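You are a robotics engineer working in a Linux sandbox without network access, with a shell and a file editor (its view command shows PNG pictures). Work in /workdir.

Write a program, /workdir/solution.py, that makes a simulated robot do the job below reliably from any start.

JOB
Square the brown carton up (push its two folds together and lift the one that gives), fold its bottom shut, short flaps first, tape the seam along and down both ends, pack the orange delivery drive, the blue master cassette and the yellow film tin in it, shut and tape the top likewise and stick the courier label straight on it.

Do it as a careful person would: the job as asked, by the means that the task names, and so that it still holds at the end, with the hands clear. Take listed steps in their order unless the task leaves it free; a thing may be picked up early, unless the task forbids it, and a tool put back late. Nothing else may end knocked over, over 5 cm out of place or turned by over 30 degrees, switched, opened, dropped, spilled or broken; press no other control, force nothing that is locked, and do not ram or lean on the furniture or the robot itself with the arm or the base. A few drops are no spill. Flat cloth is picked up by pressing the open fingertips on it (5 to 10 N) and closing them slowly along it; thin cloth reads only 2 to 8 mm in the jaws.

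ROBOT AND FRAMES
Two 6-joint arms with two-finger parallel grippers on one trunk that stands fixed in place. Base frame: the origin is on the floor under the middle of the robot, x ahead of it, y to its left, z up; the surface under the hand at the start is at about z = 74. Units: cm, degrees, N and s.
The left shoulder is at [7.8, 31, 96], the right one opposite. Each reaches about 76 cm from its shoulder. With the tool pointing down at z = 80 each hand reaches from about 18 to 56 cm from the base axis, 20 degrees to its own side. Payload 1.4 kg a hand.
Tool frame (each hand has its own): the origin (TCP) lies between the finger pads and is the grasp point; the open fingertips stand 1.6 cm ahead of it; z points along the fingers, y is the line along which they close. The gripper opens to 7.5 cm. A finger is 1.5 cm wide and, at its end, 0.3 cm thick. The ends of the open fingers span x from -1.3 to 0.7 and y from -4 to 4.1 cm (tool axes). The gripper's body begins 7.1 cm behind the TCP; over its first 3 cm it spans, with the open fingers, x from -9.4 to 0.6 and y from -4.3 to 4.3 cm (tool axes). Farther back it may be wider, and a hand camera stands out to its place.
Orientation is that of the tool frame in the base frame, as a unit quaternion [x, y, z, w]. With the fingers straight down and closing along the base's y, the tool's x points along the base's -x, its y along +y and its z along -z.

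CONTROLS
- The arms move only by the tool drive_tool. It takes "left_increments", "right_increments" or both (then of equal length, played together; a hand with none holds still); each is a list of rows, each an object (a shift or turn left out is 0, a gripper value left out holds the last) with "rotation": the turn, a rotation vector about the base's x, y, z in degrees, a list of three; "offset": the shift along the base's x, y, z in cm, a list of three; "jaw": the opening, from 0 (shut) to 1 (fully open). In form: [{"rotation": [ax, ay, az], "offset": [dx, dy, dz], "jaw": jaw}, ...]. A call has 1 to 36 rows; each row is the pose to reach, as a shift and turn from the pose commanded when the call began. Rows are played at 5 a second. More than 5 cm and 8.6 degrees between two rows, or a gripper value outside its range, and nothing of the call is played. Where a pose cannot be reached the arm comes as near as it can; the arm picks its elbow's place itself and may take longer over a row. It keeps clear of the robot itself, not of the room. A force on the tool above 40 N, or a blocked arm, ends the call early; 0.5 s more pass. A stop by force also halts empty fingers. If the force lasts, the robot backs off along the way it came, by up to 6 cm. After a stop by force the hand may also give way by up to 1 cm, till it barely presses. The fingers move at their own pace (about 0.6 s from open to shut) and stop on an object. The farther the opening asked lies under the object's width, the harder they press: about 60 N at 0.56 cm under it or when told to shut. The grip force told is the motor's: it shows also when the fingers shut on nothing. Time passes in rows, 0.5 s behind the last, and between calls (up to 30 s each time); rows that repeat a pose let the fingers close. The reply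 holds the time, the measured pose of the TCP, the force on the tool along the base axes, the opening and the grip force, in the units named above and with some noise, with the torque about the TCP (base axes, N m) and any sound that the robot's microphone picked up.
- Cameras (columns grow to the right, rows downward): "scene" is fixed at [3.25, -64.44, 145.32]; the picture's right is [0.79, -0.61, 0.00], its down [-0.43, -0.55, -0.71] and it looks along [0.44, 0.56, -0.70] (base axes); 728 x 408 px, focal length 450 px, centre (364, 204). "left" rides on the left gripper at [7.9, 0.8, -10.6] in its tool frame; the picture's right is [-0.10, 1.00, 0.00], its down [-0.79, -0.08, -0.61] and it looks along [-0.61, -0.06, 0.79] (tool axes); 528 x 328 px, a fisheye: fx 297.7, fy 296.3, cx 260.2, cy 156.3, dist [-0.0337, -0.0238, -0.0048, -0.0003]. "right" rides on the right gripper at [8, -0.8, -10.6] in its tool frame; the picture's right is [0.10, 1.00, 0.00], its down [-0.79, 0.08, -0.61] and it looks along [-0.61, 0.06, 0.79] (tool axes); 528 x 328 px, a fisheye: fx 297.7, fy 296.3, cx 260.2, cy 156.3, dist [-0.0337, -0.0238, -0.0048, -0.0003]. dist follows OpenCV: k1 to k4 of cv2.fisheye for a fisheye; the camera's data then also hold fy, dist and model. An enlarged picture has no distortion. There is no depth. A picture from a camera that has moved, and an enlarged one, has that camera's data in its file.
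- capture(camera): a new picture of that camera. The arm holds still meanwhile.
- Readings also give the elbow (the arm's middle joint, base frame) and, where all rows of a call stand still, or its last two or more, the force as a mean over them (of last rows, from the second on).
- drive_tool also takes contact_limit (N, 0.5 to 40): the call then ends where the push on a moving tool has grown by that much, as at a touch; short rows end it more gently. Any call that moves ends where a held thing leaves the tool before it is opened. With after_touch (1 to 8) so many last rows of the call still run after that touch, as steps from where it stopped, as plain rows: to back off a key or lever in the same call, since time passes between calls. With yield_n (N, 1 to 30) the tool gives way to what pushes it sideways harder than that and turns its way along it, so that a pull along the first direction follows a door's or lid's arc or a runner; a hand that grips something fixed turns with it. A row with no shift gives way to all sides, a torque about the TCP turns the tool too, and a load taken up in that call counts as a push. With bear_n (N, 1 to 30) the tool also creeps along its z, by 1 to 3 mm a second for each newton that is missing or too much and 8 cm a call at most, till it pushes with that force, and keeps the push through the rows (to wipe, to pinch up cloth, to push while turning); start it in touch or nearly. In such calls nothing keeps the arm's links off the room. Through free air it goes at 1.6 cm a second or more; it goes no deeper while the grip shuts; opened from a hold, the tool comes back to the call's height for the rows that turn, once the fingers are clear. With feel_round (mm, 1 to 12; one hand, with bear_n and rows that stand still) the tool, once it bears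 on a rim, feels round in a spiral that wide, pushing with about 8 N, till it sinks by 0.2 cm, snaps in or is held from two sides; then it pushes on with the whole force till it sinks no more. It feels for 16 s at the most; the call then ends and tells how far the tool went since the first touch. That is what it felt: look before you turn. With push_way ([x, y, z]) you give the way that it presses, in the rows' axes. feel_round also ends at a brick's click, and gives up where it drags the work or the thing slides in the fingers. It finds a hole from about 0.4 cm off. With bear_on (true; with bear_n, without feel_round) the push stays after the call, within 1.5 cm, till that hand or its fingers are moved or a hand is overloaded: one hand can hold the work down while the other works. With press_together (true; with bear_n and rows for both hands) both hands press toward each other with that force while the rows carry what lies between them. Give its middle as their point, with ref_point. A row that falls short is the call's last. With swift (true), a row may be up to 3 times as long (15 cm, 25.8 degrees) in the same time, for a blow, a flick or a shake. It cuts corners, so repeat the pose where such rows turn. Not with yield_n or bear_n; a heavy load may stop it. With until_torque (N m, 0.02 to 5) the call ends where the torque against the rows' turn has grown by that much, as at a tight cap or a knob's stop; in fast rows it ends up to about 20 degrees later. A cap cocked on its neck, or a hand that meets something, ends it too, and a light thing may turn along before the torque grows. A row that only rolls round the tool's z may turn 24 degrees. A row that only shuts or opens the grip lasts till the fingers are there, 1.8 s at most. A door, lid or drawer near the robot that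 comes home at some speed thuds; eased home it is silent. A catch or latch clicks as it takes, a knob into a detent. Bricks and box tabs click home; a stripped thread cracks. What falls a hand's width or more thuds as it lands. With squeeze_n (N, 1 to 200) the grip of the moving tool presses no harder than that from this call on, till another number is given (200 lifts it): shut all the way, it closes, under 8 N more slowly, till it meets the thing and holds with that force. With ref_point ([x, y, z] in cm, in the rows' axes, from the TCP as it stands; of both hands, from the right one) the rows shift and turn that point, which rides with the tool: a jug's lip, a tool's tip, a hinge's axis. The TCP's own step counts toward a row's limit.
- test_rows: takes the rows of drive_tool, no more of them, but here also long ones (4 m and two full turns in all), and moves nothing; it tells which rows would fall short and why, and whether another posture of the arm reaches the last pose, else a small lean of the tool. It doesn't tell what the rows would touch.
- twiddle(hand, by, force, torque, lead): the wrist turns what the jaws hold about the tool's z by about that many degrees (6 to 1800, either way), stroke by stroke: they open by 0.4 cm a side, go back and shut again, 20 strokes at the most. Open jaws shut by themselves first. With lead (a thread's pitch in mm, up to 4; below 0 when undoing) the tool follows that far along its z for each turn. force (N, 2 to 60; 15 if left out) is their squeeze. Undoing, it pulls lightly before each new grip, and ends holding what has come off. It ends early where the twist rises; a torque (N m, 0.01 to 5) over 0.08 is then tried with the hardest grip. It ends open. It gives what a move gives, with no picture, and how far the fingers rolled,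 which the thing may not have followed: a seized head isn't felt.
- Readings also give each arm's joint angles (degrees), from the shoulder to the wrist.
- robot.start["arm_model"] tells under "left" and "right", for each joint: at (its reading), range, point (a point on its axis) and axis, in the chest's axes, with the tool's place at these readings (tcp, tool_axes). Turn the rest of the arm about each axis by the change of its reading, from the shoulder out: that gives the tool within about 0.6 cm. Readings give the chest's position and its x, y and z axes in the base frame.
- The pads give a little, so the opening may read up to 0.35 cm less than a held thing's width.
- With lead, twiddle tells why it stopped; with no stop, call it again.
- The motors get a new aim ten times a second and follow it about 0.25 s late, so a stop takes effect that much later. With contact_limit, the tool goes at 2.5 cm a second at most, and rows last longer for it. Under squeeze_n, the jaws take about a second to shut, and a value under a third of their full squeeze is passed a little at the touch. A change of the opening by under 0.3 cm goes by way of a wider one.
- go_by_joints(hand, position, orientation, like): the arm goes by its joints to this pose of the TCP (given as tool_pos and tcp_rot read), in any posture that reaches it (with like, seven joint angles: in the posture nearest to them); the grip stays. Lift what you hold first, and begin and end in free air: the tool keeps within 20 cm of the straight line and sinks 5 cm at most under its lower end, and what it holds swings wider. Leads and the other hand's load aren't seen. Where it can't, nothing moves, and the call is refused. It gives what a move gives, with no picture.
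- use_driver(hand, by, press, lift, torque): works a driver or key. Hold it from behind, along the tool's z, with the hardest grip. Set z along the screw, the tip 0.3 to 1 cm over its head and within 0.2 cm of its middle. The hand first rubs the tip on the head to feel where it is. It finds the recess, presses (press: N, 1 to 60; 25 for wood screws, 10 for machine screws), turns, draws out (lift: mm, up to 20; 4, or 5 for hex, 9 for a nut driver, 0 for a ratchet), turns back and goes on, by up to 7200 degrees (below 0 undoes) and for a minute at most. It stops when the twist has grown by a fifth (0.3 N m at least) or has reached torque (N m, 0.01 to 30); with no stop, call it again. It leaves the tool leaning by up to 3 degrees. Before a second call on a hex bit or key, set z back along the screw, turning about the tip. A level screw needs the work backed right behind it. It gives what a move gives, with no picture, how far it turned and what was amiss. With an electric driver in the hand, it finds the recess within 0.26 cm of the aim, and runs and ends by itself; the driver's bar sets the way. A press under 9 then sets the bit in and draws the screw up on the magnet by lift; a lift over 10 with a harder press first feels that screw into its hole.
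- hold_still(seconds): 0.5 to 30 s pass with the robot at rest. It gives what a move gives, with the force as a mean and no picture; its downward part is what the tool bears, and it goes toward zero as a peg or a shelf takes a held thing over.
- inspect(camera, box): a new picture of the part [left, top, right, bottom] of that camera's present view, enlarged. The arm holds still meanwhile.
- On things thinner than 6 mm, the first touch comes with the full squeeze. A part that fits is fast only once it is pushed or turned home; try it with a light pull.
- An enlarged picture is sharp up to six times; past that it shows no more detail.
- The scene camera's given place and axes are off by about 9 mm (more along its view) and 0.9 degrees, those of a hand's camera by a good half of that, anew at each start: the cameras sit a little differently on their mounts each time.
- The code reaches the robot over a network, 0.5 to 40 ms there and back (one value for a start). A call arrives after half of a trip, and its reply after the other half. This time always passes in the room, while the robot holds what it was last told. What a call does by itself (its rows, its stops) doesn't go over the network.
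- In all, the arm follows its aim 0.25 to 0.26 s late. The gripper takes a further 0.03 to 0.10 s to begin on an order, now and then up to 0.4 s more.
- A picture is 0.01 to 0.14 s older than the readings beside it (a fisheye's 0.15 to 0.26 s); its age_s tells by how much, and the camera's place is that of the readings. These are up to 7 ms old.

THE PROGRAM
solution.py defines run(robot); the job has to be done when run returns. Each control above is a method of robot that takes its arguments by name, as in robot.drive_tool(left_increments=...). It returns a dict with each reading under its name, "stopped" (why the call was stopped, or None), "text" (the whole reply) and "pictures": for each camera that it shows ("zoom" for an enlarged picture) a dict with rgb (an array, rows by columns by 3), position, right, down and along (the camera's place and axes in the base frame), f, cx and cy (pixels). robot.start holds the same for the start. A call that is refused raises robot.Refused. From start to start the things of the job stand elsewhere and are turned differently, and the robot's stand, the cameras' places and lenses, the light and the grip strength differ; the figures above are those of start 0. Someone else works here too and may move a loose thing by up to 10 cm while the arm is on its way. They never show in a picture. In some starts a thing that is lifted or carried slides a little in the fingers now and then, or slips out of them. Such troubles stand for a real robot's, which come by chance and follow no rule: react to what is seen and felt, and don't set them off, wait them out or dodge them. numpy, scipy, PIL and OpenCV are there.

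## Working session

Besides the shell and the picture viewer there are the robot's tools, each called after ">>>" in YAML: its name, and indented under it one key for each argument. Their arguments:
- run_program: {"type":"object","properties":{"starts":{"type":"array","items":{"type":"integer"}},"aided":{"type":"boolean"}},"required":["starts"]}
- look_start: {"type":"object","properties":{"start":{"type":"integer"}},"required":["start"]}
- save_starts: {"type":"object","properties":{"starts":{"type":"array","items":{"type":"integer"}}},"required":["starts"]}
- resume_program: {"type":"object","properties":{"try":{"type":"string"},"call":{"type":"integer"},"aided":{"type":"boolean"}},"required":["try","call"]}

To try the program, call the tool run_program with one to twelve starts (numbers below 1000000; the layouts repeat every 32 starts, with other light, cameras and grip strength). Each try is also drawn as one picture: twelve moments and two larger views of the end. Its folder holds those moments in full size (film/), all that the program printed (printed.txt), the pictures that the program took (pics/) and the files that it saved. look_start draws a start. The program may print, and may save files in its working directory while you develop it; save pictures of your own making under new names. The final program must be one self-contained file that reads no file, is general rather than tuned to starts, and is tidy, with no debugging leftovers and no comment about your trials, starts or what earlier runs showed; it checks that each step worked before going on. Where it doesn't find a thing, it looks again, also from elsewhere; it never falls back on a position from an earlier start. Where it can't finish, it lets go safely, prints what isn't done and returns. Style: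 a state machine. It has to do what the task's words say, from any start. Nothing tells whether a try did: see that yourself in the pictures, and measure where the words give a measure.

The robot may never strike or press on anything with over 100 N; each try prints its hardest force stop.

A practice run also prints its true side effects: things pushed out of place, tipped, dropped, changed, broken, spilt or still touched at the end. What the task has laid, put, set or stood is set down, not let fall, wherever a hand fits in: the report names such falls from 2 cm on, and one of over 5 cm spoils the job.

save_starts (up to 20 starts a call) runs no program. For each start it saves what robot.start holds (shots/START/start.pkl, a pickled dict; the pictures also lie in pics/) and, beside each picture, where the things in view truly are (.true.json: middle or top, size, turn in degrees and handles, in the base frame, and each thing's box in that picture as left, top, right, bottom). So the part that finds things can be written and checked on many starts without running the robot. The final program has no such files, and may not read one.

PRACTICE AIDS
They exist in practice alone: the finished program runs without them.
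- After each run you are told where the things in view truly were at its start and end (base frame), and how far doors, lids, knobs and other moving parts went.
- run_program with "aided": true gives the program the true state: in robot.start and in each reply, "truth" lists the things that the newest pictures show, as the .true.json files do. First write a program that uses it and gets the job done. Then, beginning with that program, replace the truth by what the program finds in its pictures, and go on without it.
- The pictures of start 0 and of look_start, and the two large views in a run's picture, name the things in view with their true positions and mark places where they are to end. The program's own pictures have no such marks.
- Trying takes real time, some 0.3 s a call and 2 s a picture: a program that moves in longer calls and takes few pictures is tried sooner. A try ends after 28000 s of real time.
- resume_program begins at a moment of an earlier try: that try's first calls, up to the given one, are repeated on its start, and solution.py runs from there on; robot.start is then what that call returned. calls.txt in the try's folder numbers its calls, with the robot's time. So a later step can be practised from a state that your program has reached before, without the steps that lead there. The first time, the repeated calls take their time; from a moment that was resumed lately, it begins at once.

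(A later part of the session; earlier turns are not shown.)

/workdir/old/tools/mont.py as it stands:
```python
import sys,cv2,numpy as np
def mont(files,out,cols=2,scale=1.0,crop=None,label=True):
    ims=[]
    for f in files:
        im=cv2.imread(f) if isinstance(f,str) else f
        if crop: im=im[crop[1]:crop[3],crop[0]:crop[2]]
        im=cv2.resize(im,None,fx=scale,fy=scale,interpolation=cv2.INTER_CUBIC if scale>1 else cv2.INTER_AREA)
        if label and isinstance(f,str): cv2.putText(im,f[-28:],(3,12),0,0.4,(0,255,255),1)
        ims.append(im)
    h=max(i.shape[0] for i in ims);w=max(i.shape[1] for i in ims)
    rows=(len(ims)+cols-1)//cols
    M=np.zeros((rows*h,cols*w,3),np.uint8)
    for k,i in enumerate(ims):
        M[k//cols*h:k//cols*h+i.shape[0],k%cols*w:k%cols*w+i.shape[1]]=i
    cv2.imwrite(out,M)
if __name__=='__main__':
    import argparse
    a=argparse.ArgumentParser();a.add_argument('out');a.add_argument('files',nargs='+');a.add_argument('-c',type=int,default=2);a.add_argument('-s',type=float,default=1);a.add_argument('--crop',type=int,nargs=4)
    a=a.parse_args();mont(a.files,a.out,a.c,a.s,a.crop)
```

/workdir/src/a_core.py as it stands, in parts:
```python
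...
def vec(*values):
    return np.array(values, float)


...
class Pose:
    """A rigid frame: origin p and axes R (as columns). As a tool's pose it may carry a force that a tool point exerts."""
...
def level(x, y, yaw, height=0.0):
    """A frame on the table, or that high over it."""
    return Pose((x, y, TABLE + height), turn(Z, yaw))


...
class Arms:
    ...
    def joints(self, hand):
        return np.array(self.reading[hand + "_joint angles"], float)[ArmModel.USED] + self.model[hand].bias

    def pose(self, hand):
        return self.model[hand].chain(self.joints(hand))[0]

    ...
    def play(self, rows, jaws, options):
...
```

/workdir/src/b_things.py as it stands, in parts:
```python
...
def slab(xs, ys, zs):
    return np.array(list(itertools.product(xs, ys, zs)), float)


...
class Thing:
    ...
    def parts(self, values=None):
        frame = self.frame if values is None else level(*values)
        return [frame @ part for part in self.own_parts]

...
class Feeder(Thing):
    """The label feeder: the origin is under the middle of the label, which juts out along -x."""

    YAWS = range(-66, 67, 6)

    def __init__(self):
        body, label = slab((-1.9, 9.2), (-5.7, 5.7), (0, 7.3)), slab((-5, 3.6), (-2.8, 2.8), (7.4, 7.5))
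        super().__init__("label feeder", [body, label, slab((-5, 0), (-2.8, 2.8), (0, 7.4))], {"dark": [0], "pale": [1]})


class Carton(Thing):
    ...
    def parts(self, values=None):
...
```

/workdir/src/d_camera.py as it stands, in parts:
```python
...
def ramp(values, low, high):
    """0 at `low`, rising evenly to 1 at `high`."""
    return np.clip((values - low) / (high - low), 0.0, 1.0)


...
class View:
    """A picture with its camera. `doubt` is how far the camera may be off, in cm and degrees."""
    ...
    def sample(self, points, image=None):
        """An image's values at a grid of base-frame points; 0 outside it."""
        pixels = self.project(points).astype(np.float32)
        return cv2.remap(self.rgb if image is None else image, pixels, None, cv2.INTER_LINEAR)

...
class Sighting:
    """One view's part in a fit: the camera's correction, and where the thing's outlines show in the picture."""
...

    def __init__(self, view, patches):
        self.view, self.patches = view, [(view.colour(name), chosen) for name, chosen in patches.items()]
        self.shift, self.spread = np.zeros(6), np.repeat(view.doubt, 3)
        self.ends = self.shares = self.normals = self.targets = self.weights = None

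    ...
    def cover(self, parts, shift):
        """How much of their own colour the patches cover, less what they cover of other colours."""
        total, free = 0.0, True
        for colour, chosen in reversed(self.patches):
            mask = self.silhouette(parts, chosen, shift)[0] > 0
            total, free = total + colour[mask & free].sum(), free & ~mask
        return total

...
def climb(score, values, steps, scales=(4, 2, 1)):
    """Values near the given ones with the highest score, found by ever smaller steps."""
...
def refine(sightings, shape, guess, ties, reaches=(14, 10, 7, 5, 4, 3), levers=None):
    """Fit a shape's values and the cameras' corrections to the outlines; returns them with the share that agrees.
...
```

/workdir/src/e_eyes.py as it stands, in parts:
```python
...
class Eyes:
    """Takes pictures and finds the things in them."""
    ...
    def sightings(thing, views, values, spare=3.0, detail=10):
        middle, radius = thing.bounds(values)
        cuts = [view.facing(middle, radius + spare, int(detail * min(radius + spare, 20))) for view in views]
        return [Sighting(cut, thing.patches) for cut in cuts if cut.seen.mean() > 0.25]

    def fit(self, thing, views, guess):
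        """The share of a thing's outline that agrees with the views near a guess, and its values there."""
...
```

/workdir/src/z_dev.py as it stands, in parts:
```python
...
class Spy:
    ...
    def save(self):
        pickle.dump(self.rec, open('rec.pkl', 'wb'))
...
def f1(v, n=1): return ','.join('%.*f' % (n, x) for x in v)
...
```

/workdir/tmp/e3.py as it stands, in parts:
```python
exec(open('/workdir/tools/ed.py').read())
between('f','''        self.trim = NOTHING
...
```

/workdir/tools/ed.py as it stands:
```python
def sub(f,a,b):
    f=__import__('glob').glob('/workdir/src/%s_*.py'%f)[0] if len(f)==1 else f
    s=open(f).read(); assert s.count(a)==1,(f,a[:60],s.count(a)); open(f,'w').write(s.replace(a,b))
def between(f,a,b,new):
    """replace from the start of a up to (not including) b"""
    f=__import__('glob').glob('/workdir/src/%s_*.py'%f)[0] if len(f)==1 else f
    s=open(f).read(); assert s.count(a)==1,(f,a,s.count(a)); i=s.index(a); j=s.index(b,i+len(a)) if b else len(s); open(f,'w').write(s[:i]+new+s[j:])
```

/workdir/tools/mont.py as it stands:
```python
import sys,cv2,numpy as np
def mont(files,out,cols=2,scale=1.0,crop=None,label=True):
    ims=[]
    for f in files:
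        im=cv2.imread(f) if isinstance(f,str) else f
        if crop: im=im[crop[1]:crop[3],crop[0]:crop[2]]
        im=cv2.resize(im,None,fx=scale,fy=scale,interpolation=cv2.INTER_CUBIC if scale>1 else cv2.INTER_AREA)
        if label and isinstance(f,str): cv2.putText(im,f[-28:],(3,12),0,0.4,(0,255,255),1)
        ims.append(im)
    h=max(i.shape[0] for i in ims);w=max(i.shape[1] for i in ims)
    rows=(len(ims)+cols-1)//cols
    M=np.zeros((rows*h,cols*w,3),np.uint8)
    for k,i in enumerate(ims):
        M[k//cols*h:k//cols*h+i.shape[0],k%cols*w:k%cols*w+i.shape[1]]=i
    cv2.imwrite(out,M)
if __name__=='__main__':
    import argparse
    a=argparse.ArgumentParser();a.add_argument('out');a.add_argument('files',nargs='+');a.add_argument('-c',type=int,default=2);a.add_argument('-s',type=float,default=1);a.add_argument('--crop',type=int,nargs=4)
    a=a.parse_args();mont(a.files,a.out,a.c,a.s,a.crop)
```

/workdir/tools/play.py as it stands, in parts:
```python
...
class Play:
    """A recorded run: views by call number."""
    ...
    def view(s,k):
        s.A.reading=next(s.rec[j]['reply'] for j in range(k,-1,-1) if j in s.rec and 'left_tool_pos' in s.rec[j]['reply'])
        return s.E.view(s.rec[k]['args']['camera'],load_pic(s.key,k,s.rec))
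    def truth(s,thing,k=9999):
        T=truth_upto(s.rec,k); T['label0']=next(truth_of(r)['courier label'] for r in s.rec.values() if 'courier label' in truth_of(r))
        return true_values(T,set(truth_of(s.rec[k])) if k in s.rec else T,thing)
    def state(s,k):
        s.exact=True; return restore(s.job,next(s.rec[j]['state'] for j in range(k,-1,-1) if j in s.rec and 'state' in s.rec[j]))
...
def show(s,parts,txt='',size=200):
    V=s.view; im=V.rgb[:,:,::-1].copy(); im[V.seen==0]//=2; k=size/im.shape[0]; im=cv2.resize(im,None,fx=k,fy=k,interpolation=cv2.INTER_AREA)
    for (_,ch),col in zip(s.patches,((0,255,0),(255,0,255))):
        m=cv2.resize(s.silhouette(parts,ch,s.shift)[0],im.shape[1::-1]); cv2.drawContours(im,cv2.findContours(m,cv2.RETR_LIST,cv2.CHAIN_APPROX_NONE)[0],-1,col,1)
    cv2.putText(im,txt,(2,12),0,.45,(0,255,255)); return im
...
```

View /workdir/tmp/fd.png

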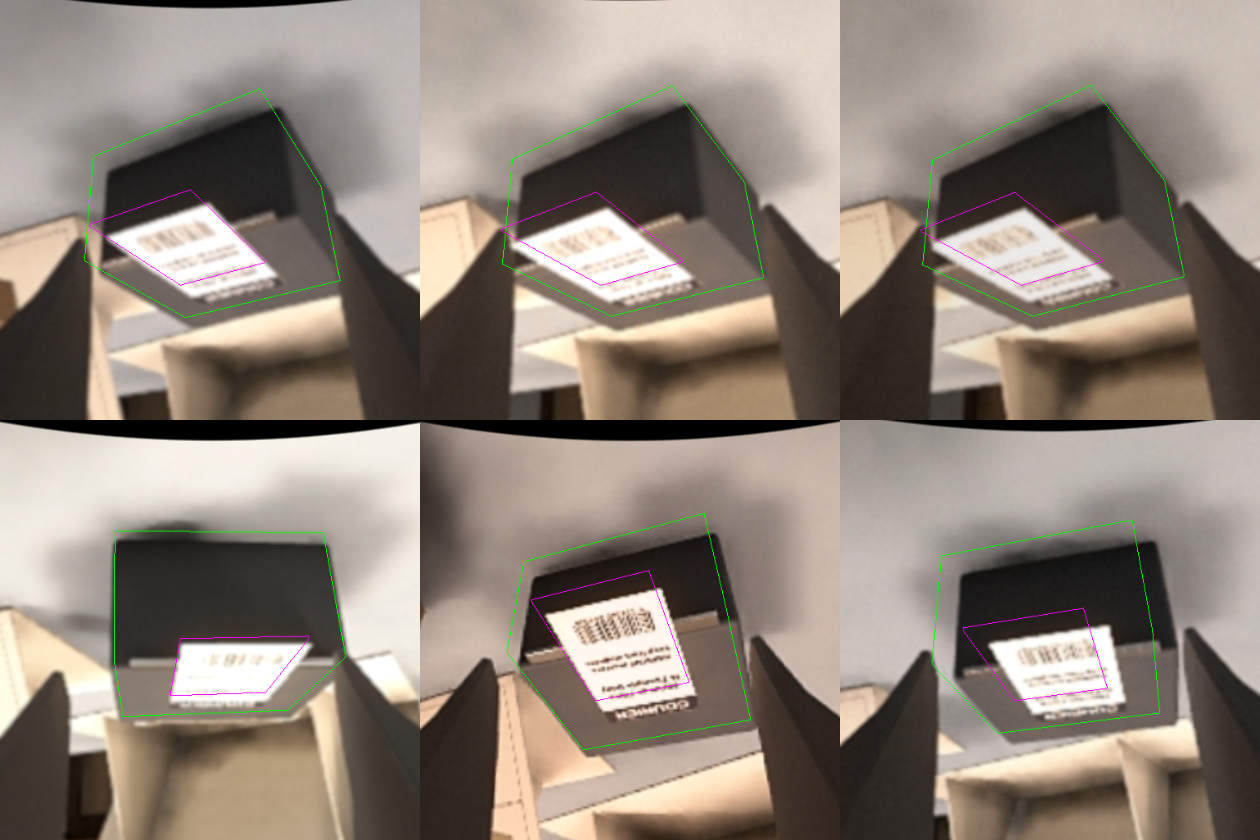

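```bash
cd /workdir && cat tools/itemset.py && cat > tools/fdset.py <<'EOF'
exec(open('/workdir/tools/play.py').read())
import re
out=[]
for d in sorted(glob.glob('/workdir/runs/08[234]_start*')):
    run,st=map(int,re.findall(r'(\d+)_start(\d+)',d)[0])
    ks=[int(l.split()[0]) for l in open(d+'/shares.txt') if 'feeder' in l]
    try: P=Play(run,st)
    except Exception as e: print(d,e); continue
    sk=[j for j in P.rec if 'state' in P.rec[j]]
    for k in ks:
        try: P.state(min([j for j in sk if j>=k] or [max(sk)]))
        except Exception as e: continue
        while P.rec[k]['args'].get('camera')!='left': k-=1
        try: V=P.view(k)
        except Exception as e: print(d,k,'no pic'); continue
        F=P.job.feeder; t=P.truth(F,5)
        out.append(dict(key=(run,st,k),rgb=V.rgb,p=V.pose.p,R=V.pose.R,focal=V.focal,centre=V.centre,dist=V.dist,seen=V.seen,truth=t,joints=P.A.joints('left'),tool=(P.A.pose('left').p,P.A.pose('left').R)))
pickle.dump(out,open('/workdir/tmp/fdset.pkl','wb')); print(len(out))
EOF
timeout 570 python3 tools/fdset.py
```

```text
# cache of item views (cuts) with truth from aided runs
import re,sys
exec(open('/workdir/tools/play.py').read())
C='/workdir/tmp/items.pkl'; out=pickle.load(open(C,'rb')) if os.path.exists(C) else {}
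for d in sorted(glob.glob('/workdir/runs/0[89]*_start*/shares.txt')):
    run,st=map(int,re.findall(r'(\d+)_start(\d+)',d)[0])
    if any(k[:2]==(run,st) for k in out): continue
    P=Play(run,st); P.state(130)
    for l in open(d):
        m=re.match(r'(\d+) (delivery drive|film tin|master cassette) (\S+)',l)
        if not m: continue
        k=int(m[1]); it=next(i for i in P.job.items if i.name==m[2])
        if k not in P.rec or TRUE_NAME[it.name] not in truth_of(P.rec[k]): continue
        v=P.view(k); t=P.truth(it,k); c=v.facing(it.bounds(t)[0],it.radius+7,int(10*(it.radius+7)))
        if c.seen.mean()>.3: out[run,st,k]=dict(name=it.name,t=t,rgb=c.rgb,seen=c.seen,p=c.pose.p,R=c.pose.R,f=c.focal,c=c.centre,doubt=c.doubt,grey=c.grey,share=float(m[3]),cam=v.camera,top=np.percentile(v.smooth.reshape(-1,3),99.7,axis=0))
pickle.dump(out,open(C,'wb')); print(len(out))
86
```

```bash
cd /workdir && cat > tools/fdtest.py <<'EOF'
exec(open('/workdir/tools/lib.py').read())
import sys
D=pickle.load(open('/workdir/tmp/fdset.pkl','rb')); F=Feeder(); E=Eyes(None,None); rng=np.random.default_rng(0)
DOUBTS=[(0.15,0.35),(0.15,2.0),(1.0,0.35)]
R=[]
for d in D:
    row=[]
    for doubt in DOUBTS:
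        V=View(d['rgb'],Pose(d['p'],d['R']),d['focal'],d['centre'],doubt,d['dist'],d['seen'])
        g=d['truth']+(.4,.2,-1)
        rough=E.sightings(F,[V],g,6.0,3)
        g=climb(lambda t: sum(s.cover(F.parts(t),s.shift) for s in rough),g,np.diag((.4,.4,2.5)))
        S=E.sightings(F,[V],g); v,sh=refine(S,F.parts,g,np.diag(1/vec(3,3,15)),(10,7,5,4,3))
        row.append((sh,*(v-d['truth']),*S[0].shift))
    R.append(row)
R=np.array(R); np.save('/workdir/tmp/fdres.npy',R)
for j,doubt in enumerate(DOUBTS):
    print(doubt,'share mean %.2f min %.2f n<.45: %d'%(R[:,j,0].mean(),R[:,j,0].min(),(R[:,j,0]<.45).sum()),'err mean',f1(R[:,j,1:4].mean(0),2),'sd',f1(R[:,j,1:4].std(0),2),'shift',f1(R[:,j,4:].mean(0),2),f1(R[:,j,4:].std(0),2))
for d,r in zip(D,R):
    if r[0,0]<.5 or abs(r[0,1])>.7: print(d['key'],*['| %.2f %s'%(x[0],f1(x[1:4])) for x in r],'rot',f1(r[1,7:]),'sh',f1(r[2,4:7]))
EOF
timeout 570 python3 tools/fdtest.py
```

```text
(0.15, 0.35) share mean 0.53 min 0.13 n<.45: 18 err mean 0.55,-0.03,1.13 sd 0.55,0.53,6.42 shift 0.00,-0.00,-0.08,0.08,0.24,0.00 0.00,0.00,0.05,0.06,0.18,0.00
(0.15, 2.0) share mean 0.58 min 0.19 n<.45: 6 err mean 0.14,0.23,0.80 sd 0.44,0.33,5.20 shift 0.00,-0.00,-0.02,0.32,0.73,0.04 0.00,0.00,0.02,0.37,0.54,0.07
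(1.0, 0.35) share mean 0.58 min 0.15 n<.45: 8 err mean 0.07,0.23,0.85 sd 0.43,0.35,5.29 shift 0.07,-0.03,-0.50,0.02,0.05,0.00 0.07,0.05,0.31,0.04,0.08,0.00
(82, 26, 562) | 0.54 1.0,0.1,-2.0 | 0.60 0.2,0.2,1.2 | 0.59 -0.0,0.4,-0.5 rot -0.2,0.9,0.1 sh 0.0,-0.0,-0.5
(82, 59, 44) | 0.37 0.9,-0.3,1.8 | 0.55 -0.3,-0.3,0.3 | 0.58 -0.3,-0.3,0.6 rot 0.1,1.4,0.1 sh 0.2,-0.0,-0.6
(82, 60, 44) | 0.20 2.0,-0.6,8.0 | 0.48 -0.1,0.4,0.4 | 0.31 1.0,-0.0,3.1 rot -0.4,2.0,0.1 sh 0.1,-0.1,-0.5
(82, 60, 47) | 0.13 0.5,-0.5,26.9 | 0.19 -0.2,0.0,24.5 | 0.15 0.1,-0.1,26.6 rot 0.6,0.8,0.1 sh 0.0,-0.1,-0.5
(82, 60, 556) | 0.17 1.0,-0.7,20.1 | 0.21 -0.1,-0.2,19.2 | 0.28 -0.5,0.1,17.4 rot 0.5,1.0,-0.0 sh 0.2,-0.1,-0.9
(82, 60, 559) | 0.13 0.4,0.1,34.0 | 0.20 -0.4,1.0,31.7 | 0.17 -0.1,0.8,31.4 rot 0.7,0.6,-0.1 sh 0.1,-0.1,-0.5
(83, 131, 43) | 0.68 0.8,0.5,-1.8 | 0.67 0.6,0.7,-1.4 | 0.65 0.6,0.6,-1.6 rot 0.6,0.8,0.1 sh 0.1,0.0,-0.6
(83, 131, 578) | 0.68 0.7,0.5,-1.7 | 0.67 0.6,0.7,-1.5 | 0.66 0.6,0.6,-1.6 rot 0.6,0.7,0.0 sh 0.1,0.0,-0.6
(83, 136, 43) | 0.36 0.7,0.2,-8.0 | 0.47 -0.4,0.0,-5.6 | 0.53 -0.7,0.0,-1.6 rot -0.3,1.4,-0.0 sh 0.2,-0.0,-0.7
(83, 58, 43) | 0.60 0.8,0.2,-1.1 | 0.66 0.3,0.2,1.1 | 0.63 0.3,0.3,1.3 rot -0.1,0.8,0.1 sh 0.0,-0.0,-0.3
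(83, 58, 541) | 0.48 0.2,-0.1,5.9 | 0.47 -0.7,0.2,6.5 | 0.43 -0.4,0.4,6.2 rot -0.5,1.3,0.1 sh 0.0,-0.0,-0.5
(83, 59, 44) | 0.46 0.1,-0.4,1.1 | 0.53 -0.4,-0.3,0.3 | 0.59 -0.4,-0.3,0.5 rot 0.2,1.2,0.1 sh 0.1,-0.0,-0.5
(83, 59, 570) | 0.50 -0.3,-0.3,0.5 | 0.52 -0.5,-0.3,0.8 | 0.56 -0.5,-0.2,0.7 rot 0.2,1.5,0.0 sh 0.1,0.0,-0.6
(84, 129, 43) | 0.70 1.0,0.1,-1.2 | 0.70 1.0,0.2,-1.2 | 0.70 1.0,0.1,-1.2 rot 0.4,-0.0,0.1 sh 0.0,0.0,-0.1
(84, 129, 539) | 0.68 1.0,0.1,-1.3 | 0.68 1.0,0.2,-1.3 | 0.67 1.0,0.1,-1.2 rot 0.5,0.1,0.0 sh 0.0,0.0,-0.2
(84, 136, 43) | 0.39 -0.2,0.1,0.4 | 0.49 -0.8,0.2,-0.4 | 0.55 -0.9,0.3,-0.5 rot 0.1,1.3,0.1 sh 0.1,-0.0,-0.6
(84, 136, 637) | 0.41 0.1,0.1,1.4 | 0.51 -0.7,0.1,-0.7 | 0.53 -0.6,0.1,-0.4 rot -0.2,1.3,0.1 sh 0.2,-0.0,-0.5
(84, 140, 43) | 0.54 0.8,0.3,-1.8 | 0.59 0.5,0.6,-0.4 | 0.58 0.2,0.6,-0.5 rot 0.6,1.1,0.1 sh 0.1,-0.0,-0.8
(84, 140, 560) | 0.60 0.8,0.4,-1.7 | 0.59 0.5,0.6,-0.9 | 0.57 0.3,0.6,-1.2 rot 0.7,1.0,0.0 sh 0.1,-0.0,-0.7
(84, 140, 584) | 0.60 1.0,0.4,-1.0 | 0.59 0.8,0.7,-0.3 | 0.61 0.5,0.6,-0.2 rot 0.9,0.7,0.0 sh 0.1,-0.0,-0.7
(84, 140, 608) | 0.60 1.2,0.3,-1.3 | 0.60 1.0,0.5,-0.4 | 0.59 0.8,0.5,-0.8 rot 0.9,0.8,0.0 sh 0.1,-0.0,-0.7
(84, 140, 632) | 0.57 1.6,0.1,-1.0 | 0.59 1.4,0.5,-0.8 | 0.59 1.1,0.4,-0.8 rot 1.1,0.3,0.1 sh 0.1,-0.0,-0.6
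(84, 143, 44) | 0.61 0.8,-0.0,-1.0 | 0.60 0.8,0.1,-1.0 | 0.61 0.7,0.1,-0.4 rot 0.2,0.1,0.0 sh 0.0,0.0,-0.3
(84, 143, 586) | 0.63 0.8,-0.0,-1.1 | 0.63 0.8,0.1,-1.2 | 0.64 0.7,0.1,-0.5 rot 0.3,-0.0,0.0 sh 0.0,0.0,-0.3
(84, 144, 43) | 0.61 1.1,0.6,-1.5 | 0.64 1.0,0.8,-1.2 | 0.64 0.8,0.8,-0.9 rot 0.6,0.9,0.0 sh 0.1,-0.0,-0.6
(84, 144, 599) | 0.62 1.1,0.7,-1.5 | 0.62 1.0,0.9,-1.1 | 0.65 0.8,0.9,-0.8 rot 0.7,0.9,0.0 sh 0.1,-0.0,-0.6
(84, 147, 44) | 0.25 1.3,-0.4,-5.5 | 0.60 0.2,0.4,-0.4 | 0.58 -0.2,0.5,-0.7 rot 0.7,1.6,0.0 sh 0.2,-0.1,-1.2
(84, 147, 47) | 0.14 1.2,-2.0,19.3 | 0.30 -0.4,0.1,11.7 | 0.29 -0.1,-0.2,12.2 rot 0.7,1.5,0.2 sh 0.1,-0.1,-0.9
(84, 147, 52) | 0.25 1.6,1.3,2.3 | 0.48 0.1,0.7,0.9 | 0.62 -0.5,0.4,0.5 rot -0.4,1.4,-0.0 sh 0.3,0.1,-1.2
(84, 147, 69) | 0.29 1.2,0.2,-3.6 | 0.62 0.1,0.8,-0.0 | 0.59 -0.0,0.8,-0.4 rot 0.8,1.5,-0.1 sh 0.1,-0.1,-1.1
(84, 147, 74) | 0.20 1.6,-0.9,4.9 | 0.58 0.3,0.4,0.5 | 0.59 -0.1,0.7,-0.7 rot 0.7,1.6,0.0 sh 0.1,-0.2,-1.2
(84, 147, 124) | 0.26 3.0,-0.1,1.3 | 0.61 0.2,0.4,-0.3 | 0.59 -0.2,0.5,-0.8 rot 0.6,1.6,0.3 sh 0.2,-0.0,-1.1
(84, 147, 127) | 0.19 0.9,-2.2,13.0 | 0.42 -0.8,0.6,3.1 | 0.42 -0.0,0.6,4.4 rot 0.7,2.0,0.1 sh 0.0,-0.2,-1.2
(84, 147, 132) | 0.19 1.5,1.0,4.0 | 0.51 0.1,0.6,1.5 | 0.61 -0.6,0.5,0.4 rot -0.5,1.3,-0.0 sh 0.3,0.1,-1.2
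(84, 147, 149) | 0.51 1.2,0.4,-2.1 | 0.63 0.1,0.7,-0.1 | 0.59 -0.0,0.7,-0.4 rot 0.6,1.3,0.0 sh 0.1,-0.1,-1.0
(84, 147, 692) | 0.29 1.4,-0.7,-3.1 | 0.59 0.2,0.3,-0.8 | 0.58 -0.2,0.5,-0.7 rot 0.7,1.7,-0.1 sh 0.2,-0.1,-1.2
(84, 147, 695) | 0.17 1.0,-1.6,21.0 | 0.39 -1.1,1.1,10.1 | 0.35 -0.5,0.5,10.9 rot 1.0,1.9,0.2 sh 0.1,-0.2,-1.1
```

```bash
cd /workdir && cat > tmp/fd2.py <<'EOF'
exec(open('/workdir/tools/play.py').read())
D=pickle.load(open('/workdir/tmp/fdset.pkl','rb')); F=Feeder(); E=Eyes(None,None); R=np.load('tmp/fdres.npy')
def shape(v):
    x0,x1,w,h,a,b,lw,lz=v[3:]; fr=level(*v[:3])
    return [fr@slab((x0,x1),(-w,w),(0,h)),fr@slab((a,b),(-lw,lw),(lz-.1,lz))]
dims=vec(-1.9,9.2,5.7,7.3,-5,3.6,2.8,7.5); out=[]; ims=[]
for d,r in zip(D,R):
    V=View(d['rgb'],Pose(d['p'],d['R']),d['focal'],d['centre'],(.3,2.0),d['dist'],d['seen']); t=d['truth']
    (s,)=E.sightings(F,[V],t,4.0,14); g=np.r_[t,dims]
    s.shift=climb(lambda sh:s.cover(shape(g),sh),np.zeros(6),.3*np.eye(6)[3:])
    v,sh=_refine([s],shape,g,np.diag(1/np.r_[.02,.02,.3,[1.]*4,.02,1,1,.02]),(10,7,5,4,3))
    out.append((sh,*v[3:],*s.shift))
    if d['key'] in((82,60,47),(82,60,559),(84,147,47),(84,140,560),(84,129,539),(84,136,637)): ims.append(show(s,shape(v),'%.2f'%sh,400))
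o=np.array(out); print(f1(np.median(o,0),2)); print(f1(o.std(0),2))
cv2.imwrite('tmp/fd.png',np.vstack([np.hstack(ims[:3]),np.hstack(ims[3:])]))
EOF
python3 tmp/fd2.py; grep -o '"name": "label feeder"[^}]*' shots/5/pics/000_scene.true.json | head -2; python3 -c "
import json
for t in json.load(open('/workdir/shots/5/pics/000_scene.true.json'))['things']:
    if 'label' in t['name']: print(t)"
```

```text
0.64,-1.69,9.07,5.89,7.20,-5.00,3.61,2.83,7.50,-0.06,-0.02,-0.06,-0.36,0.96,-0.08
0.07,0.18,0.26,0.10,0.09,0.00,0.25,0.04,0.00,0.07,0.09,0.05,0.39,0.50,0.55
{'name': 'courier label', 'centre': [62.1, 20.7, 81.5], 'size': [5.6, 10.0, 0.0], 'yaw': -57.0, 'tilt': 0, 'foot_top_z': [81.4, 81.6], 'box': [338, 142, 383, 167]}
```

View /workdir/tmp/fd.png

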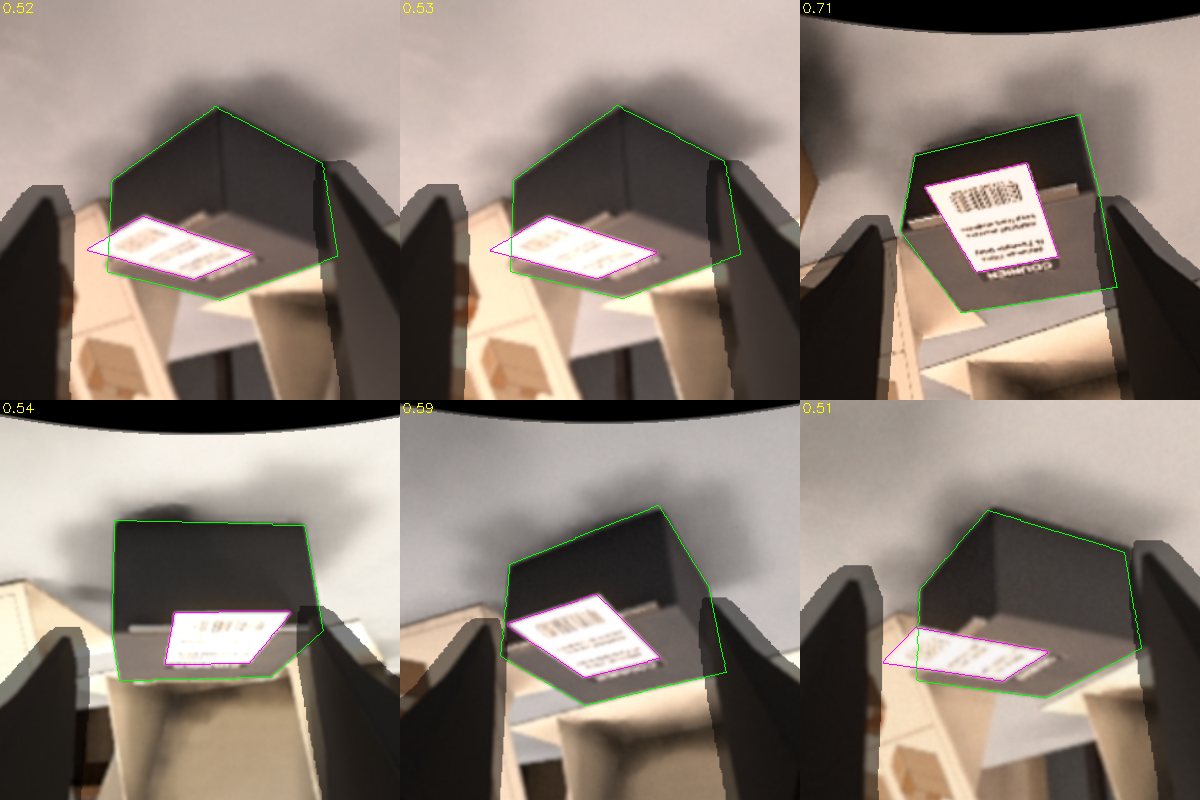

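```bash
cd /workdir && sed -n 1,75p src/b_things.py; grep -n '"dark"' src/*.py | cut -c1-170; cat > tmp/fd3.py <<'EOF'
exec(open('/workdir/tools/lib.py').read())
D=pickle.load(open('/workdir/tmp/fdset.pkl','rb')); R=np.load('tmp/fdres.npy'); o=[]
for d,r in zip(D,R):
    if r[0,0]<.5: continue
    V=View(d['rgb'],Pose(d['p'],d['R']),d['focal'],d['centre'],(.3,2.0),d['dist'],d['seen']); fr=level(*(d['truth']+r[0,1:4]))
    top=fr@slab((2,4,6),(-4.5,4.5),[7.2]).reshape(1,-1,3); lab=fr@slab((-1,0,1,2),(-2.2,2.2),[7.5]).reshape(1,-1,3); sh=fr@slab((-3,-4),(-4,0,4),[0]).reshape(1,-1,3)
    o.append([np.median(V.sample(g,V.light)) for g in (top,lab,sh)])
print(np.percentile(o,(0,5,50,95,100),axis=0).round(2).T)
EOF
python3 tmp/fd3.py
```

```text
# ---------------------------------------------------------------- things

CORNERS = np.array(list(itertools.product((-1.0, 1.0), repeat=3)))


def block(centre, *halves):
    """Corners of a block, from its centre and three half edges."""
    return centre + CORNERS @ np.array(halves, float)


def slab(xs, ys, zs):
    return np.array(list(itertools.product(xs, ys, zs)), float)


def sheet(length, width):
    """A grid of points on a rectangle round the origin."""
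    steps = np.linspace(-0.5, 0.5, 60)
    return slab(length * steps, width * steps, [0]).reshape(60, 60, 3)


def drum(x, y, radius, zs):
    return np.array([vec(x, y, z) + radius * spoke(angle) for z in zs for angle in range(0, 360, 15)])


class Thing:
    """A thing on the table, made of convex parts. Its values are x, y, yaw and whatever else shapes it.

    `patches` tells which parts show which colour; a later patch covers an earlier one.
    """

    YAWS = range(0, 180, 6)

    def __init__(self, name, parts, patches):
        self.name, self.own_parts, self.patches, self.values = name, parts, patches, None
        self.guises = [self]  # what it may look like

    @property
    def frame(self):
        return level(*self.values[:3])

    def parts(self, values=None):
        frame = self.frame if values is None else level(*values)
        return [frame @ part for part in self.own_parts]

    def variants(self):
        """What the values after x, y and yaw may be."""
        return [self.values[3:]]

    def bounds(self, values=None):
        """The middle and the radius of a ball round the thing."""
        corners = np.vstack(self.parts(values))
        middle = (corners.min(0) + corners.max(0)) / 2
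        return middle, np.linalg.norm(corners - middle, axis=1).max()


class Item(Thing):
    """A thing to pack. It lies in the carton `place` cm from the middle and `layer` cm over the floor."""

    def __init__(self, name, colour, size, sticker, place, layer=0.0):
        self.length, self.width, self.height = size
        self.colour, self.place, self.layer, self.round = colour, place, layer, self.length == self.width
        self.radius = self.width / 2 if self.round else math.hypot(self.length, self.width) / 2
        body = drum(0, 0, self.radius, (0, self.height)) if self.round else block(self.height / 2 * Z, *np.diag(size) / 2)
        super().__init__(name, [body, block(self.height * Z, *np.diag([*sticker, 0.05]) / 2)], {colour: [0], "pale": [1]})

    def tumbled(self):
        """From now on it may lie with its sticker down."""
        self.guises = [self, Thing(self.name, self.own_parts, {self.colour: [0]})]


class Gun(Thing):
    """The tape gun, lying on its side: the origin is under the middle of the roll and the handle points along -x."""

    YAWS = range(-180, 180, 6)
    ROLLER, GRIP, MIDDLE, WEIGHT = vec(10.7, -5.85, 2.9), vec(-9.7, -2.55, 2.9), vec(-1.9, -0.85, 2.9), 4.7
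src/b_things.py:92:        super().__init__("label feeder", [body, label, slab((-5, 0), (-2.8, 2.8), (0, 7.4))], {"dark": [0], "pale": [1]})
src/d_camera.py:87:        if name == "dark":
src/e_eyes.py:36:            sighting = Sighting(view, {"dark": range(4)})
[[0.56 0.57 0.59 0.64 0.98]
 [1.1  1.15 1.32 1.5  1.56]
 [0.62 0.65 0.73 0.8  0.84]]
```

```bash
cd /workdir && cat > /tmp/e.py <<'EOF'
exec(open('/workdir/tools/ed.py').read())
sub('b','''    YAWS = range(0, 180, 6)

    def __init__(self, name, parts, patches):''','''    YAWS = range(0, 180, 6)
    DOUBT = 1  # how many times as far as usual the cameras may be off where they look at it

    def __init__(self, name, parts, patches):''')
sub('b','''    YAWS = range(-66, 67, 6)
''','''    YAWS, DOUBT = range(-66, 67, 6), 4
''')
sub('b','slab((-1.9, 9.2), (-5.7, 5.7), (0, 7.3))','slab((-1.7, 9.1), (-5.9, 5.9), (0, 7.2))')
sub('d','''    def __init__(self, view, patches):''','''    def __init__(self, view, patches, doubt=1):''')
sub('d','''np.repeat(view.doubt, 3)''','''doubt * np.repeat(view.doubt, 3)''')
sub('e','''Sighting(cut, thing.patches) for''','''Sighting(cut, thing.patches, thing.DOUBT) for''')
EOF
python3 /tmp/e.py; cat > tools/fdtest.py <<'EOF'
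exec(open('/workdir/tools/lib.py').read())
import sys
D=pickle.load(open('/workdir/tmp/fdset.pkl','rb')); F=Feeder(); E=Eyes(None,None); col=View.colour
for arg in sys.argv[1:]:
    a,b,c,e,F.DOUBT=map(float,arg.split(',')); rng=np.random.default_rng(0); R=[]
    def colour(s,n):
        if n=='dark': return (2*np.minimum(ramp(s.light,a,b),ramp(s.strength,.5,.3))-1)*s.seen
        if n=='pale': return (2*np.minimum(ramp(s.light,c,e),ramp(s.strength,.4,.25))-1)*s.seen
    View.colour=colour
    for d in D:
        V=View(d['rgb'],Pose(d['p'],d['R']),d['focal'],d['centre'],(.15,.35),d['dist'],d['seen'])
        sh,v=E.fit(F,[V],d['truth']+rng.normal(size=3)*(.5,.5,5)); R.append((sh,*(v-d['truth'])))
    R=np.array(R); ok=R[:,0]>.4
    print(arg,'share %.2f  n<.4: %d  n<.5: %d'%(R[:,0].mean(),(~ok).sum(),(R[:,0]<.5).sum()),'err',f1(R[ok,1:].mean(0),2),'sd',f1(R[ok,1:].std(0),2),'max',f1(abs(R[ok,1:]).max(0)),[d['key'][1:] for d,o in zip(D,ok) if not o])
EOF
(timeout 570 python3 tools/fdtest.py .85,.65,.7,.9,4 .76,.58,.7,.9,4 .76,.58,.85,1.1,4 > /tmp/a.txt &  timeout 570 python3 tools/fdtest.py .72,.5,.7,.9,4 .8,.45,.8,1.1,4 .76,.58,.7,.9,6 > /tmp/b.txt; wait); cat /tmp/a.txt /tmp/b.txt
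```

```text
.85,.65,.7,.9,4 share 0.59  n<.4: 7  n<.5: 15 err 0.07,0.15,0.37 sd 0.39,0.33,1.74 max 1.1,0.8,9.2 [(60, 44), (60, 47), (60, 559), (139, 531), (147, 74), (147, 127), (147, 695)]
.76,.58,.7,.9,4 share 0.68  n<.4: 4  n<.5: 6 err 0.10,0.13,0.25 sd 0.33,0.33,1.54 max 1.0,0.8,10.0 [(60, 44), (60, 47), (60, 556), (60, 559)]
.76,.58,.85,1.1,4 share 0.71  n<.4: 4  n<.5: 5 err 0.11,0.13,0.24 sd 0.32,0.32,1.33 max 1.0,0.8,10.2 [(60, 44), (60, 47), (60, 556), (60, 559)]
.72,.5,.7,.9,4 share 0.71  n<.4: 3  n<.5: 3 err 0.13,0.14,-0.01 sd 0.30,0.33,0.70 max 1.0,0.8,4.0 [(60, 47), (60, 556), (60, 559)]
.8,.45,.8,1.1,4 share 0.77  n<.4: 0  n<.5: 0 err 0.13,0.14,0.02 sd 0.30,0.32,0.53 max 1.0,0.8,1.0 []
.76,.58,.7,.9,6 share 0.68  n<.4: 3  n<.5: 6 err 0.11,0.13,0.33 sd 0.36,0.33,1.54 max 1.3,0.8,11.0 [(60, 47), (60, 556), (60, 559)]
```

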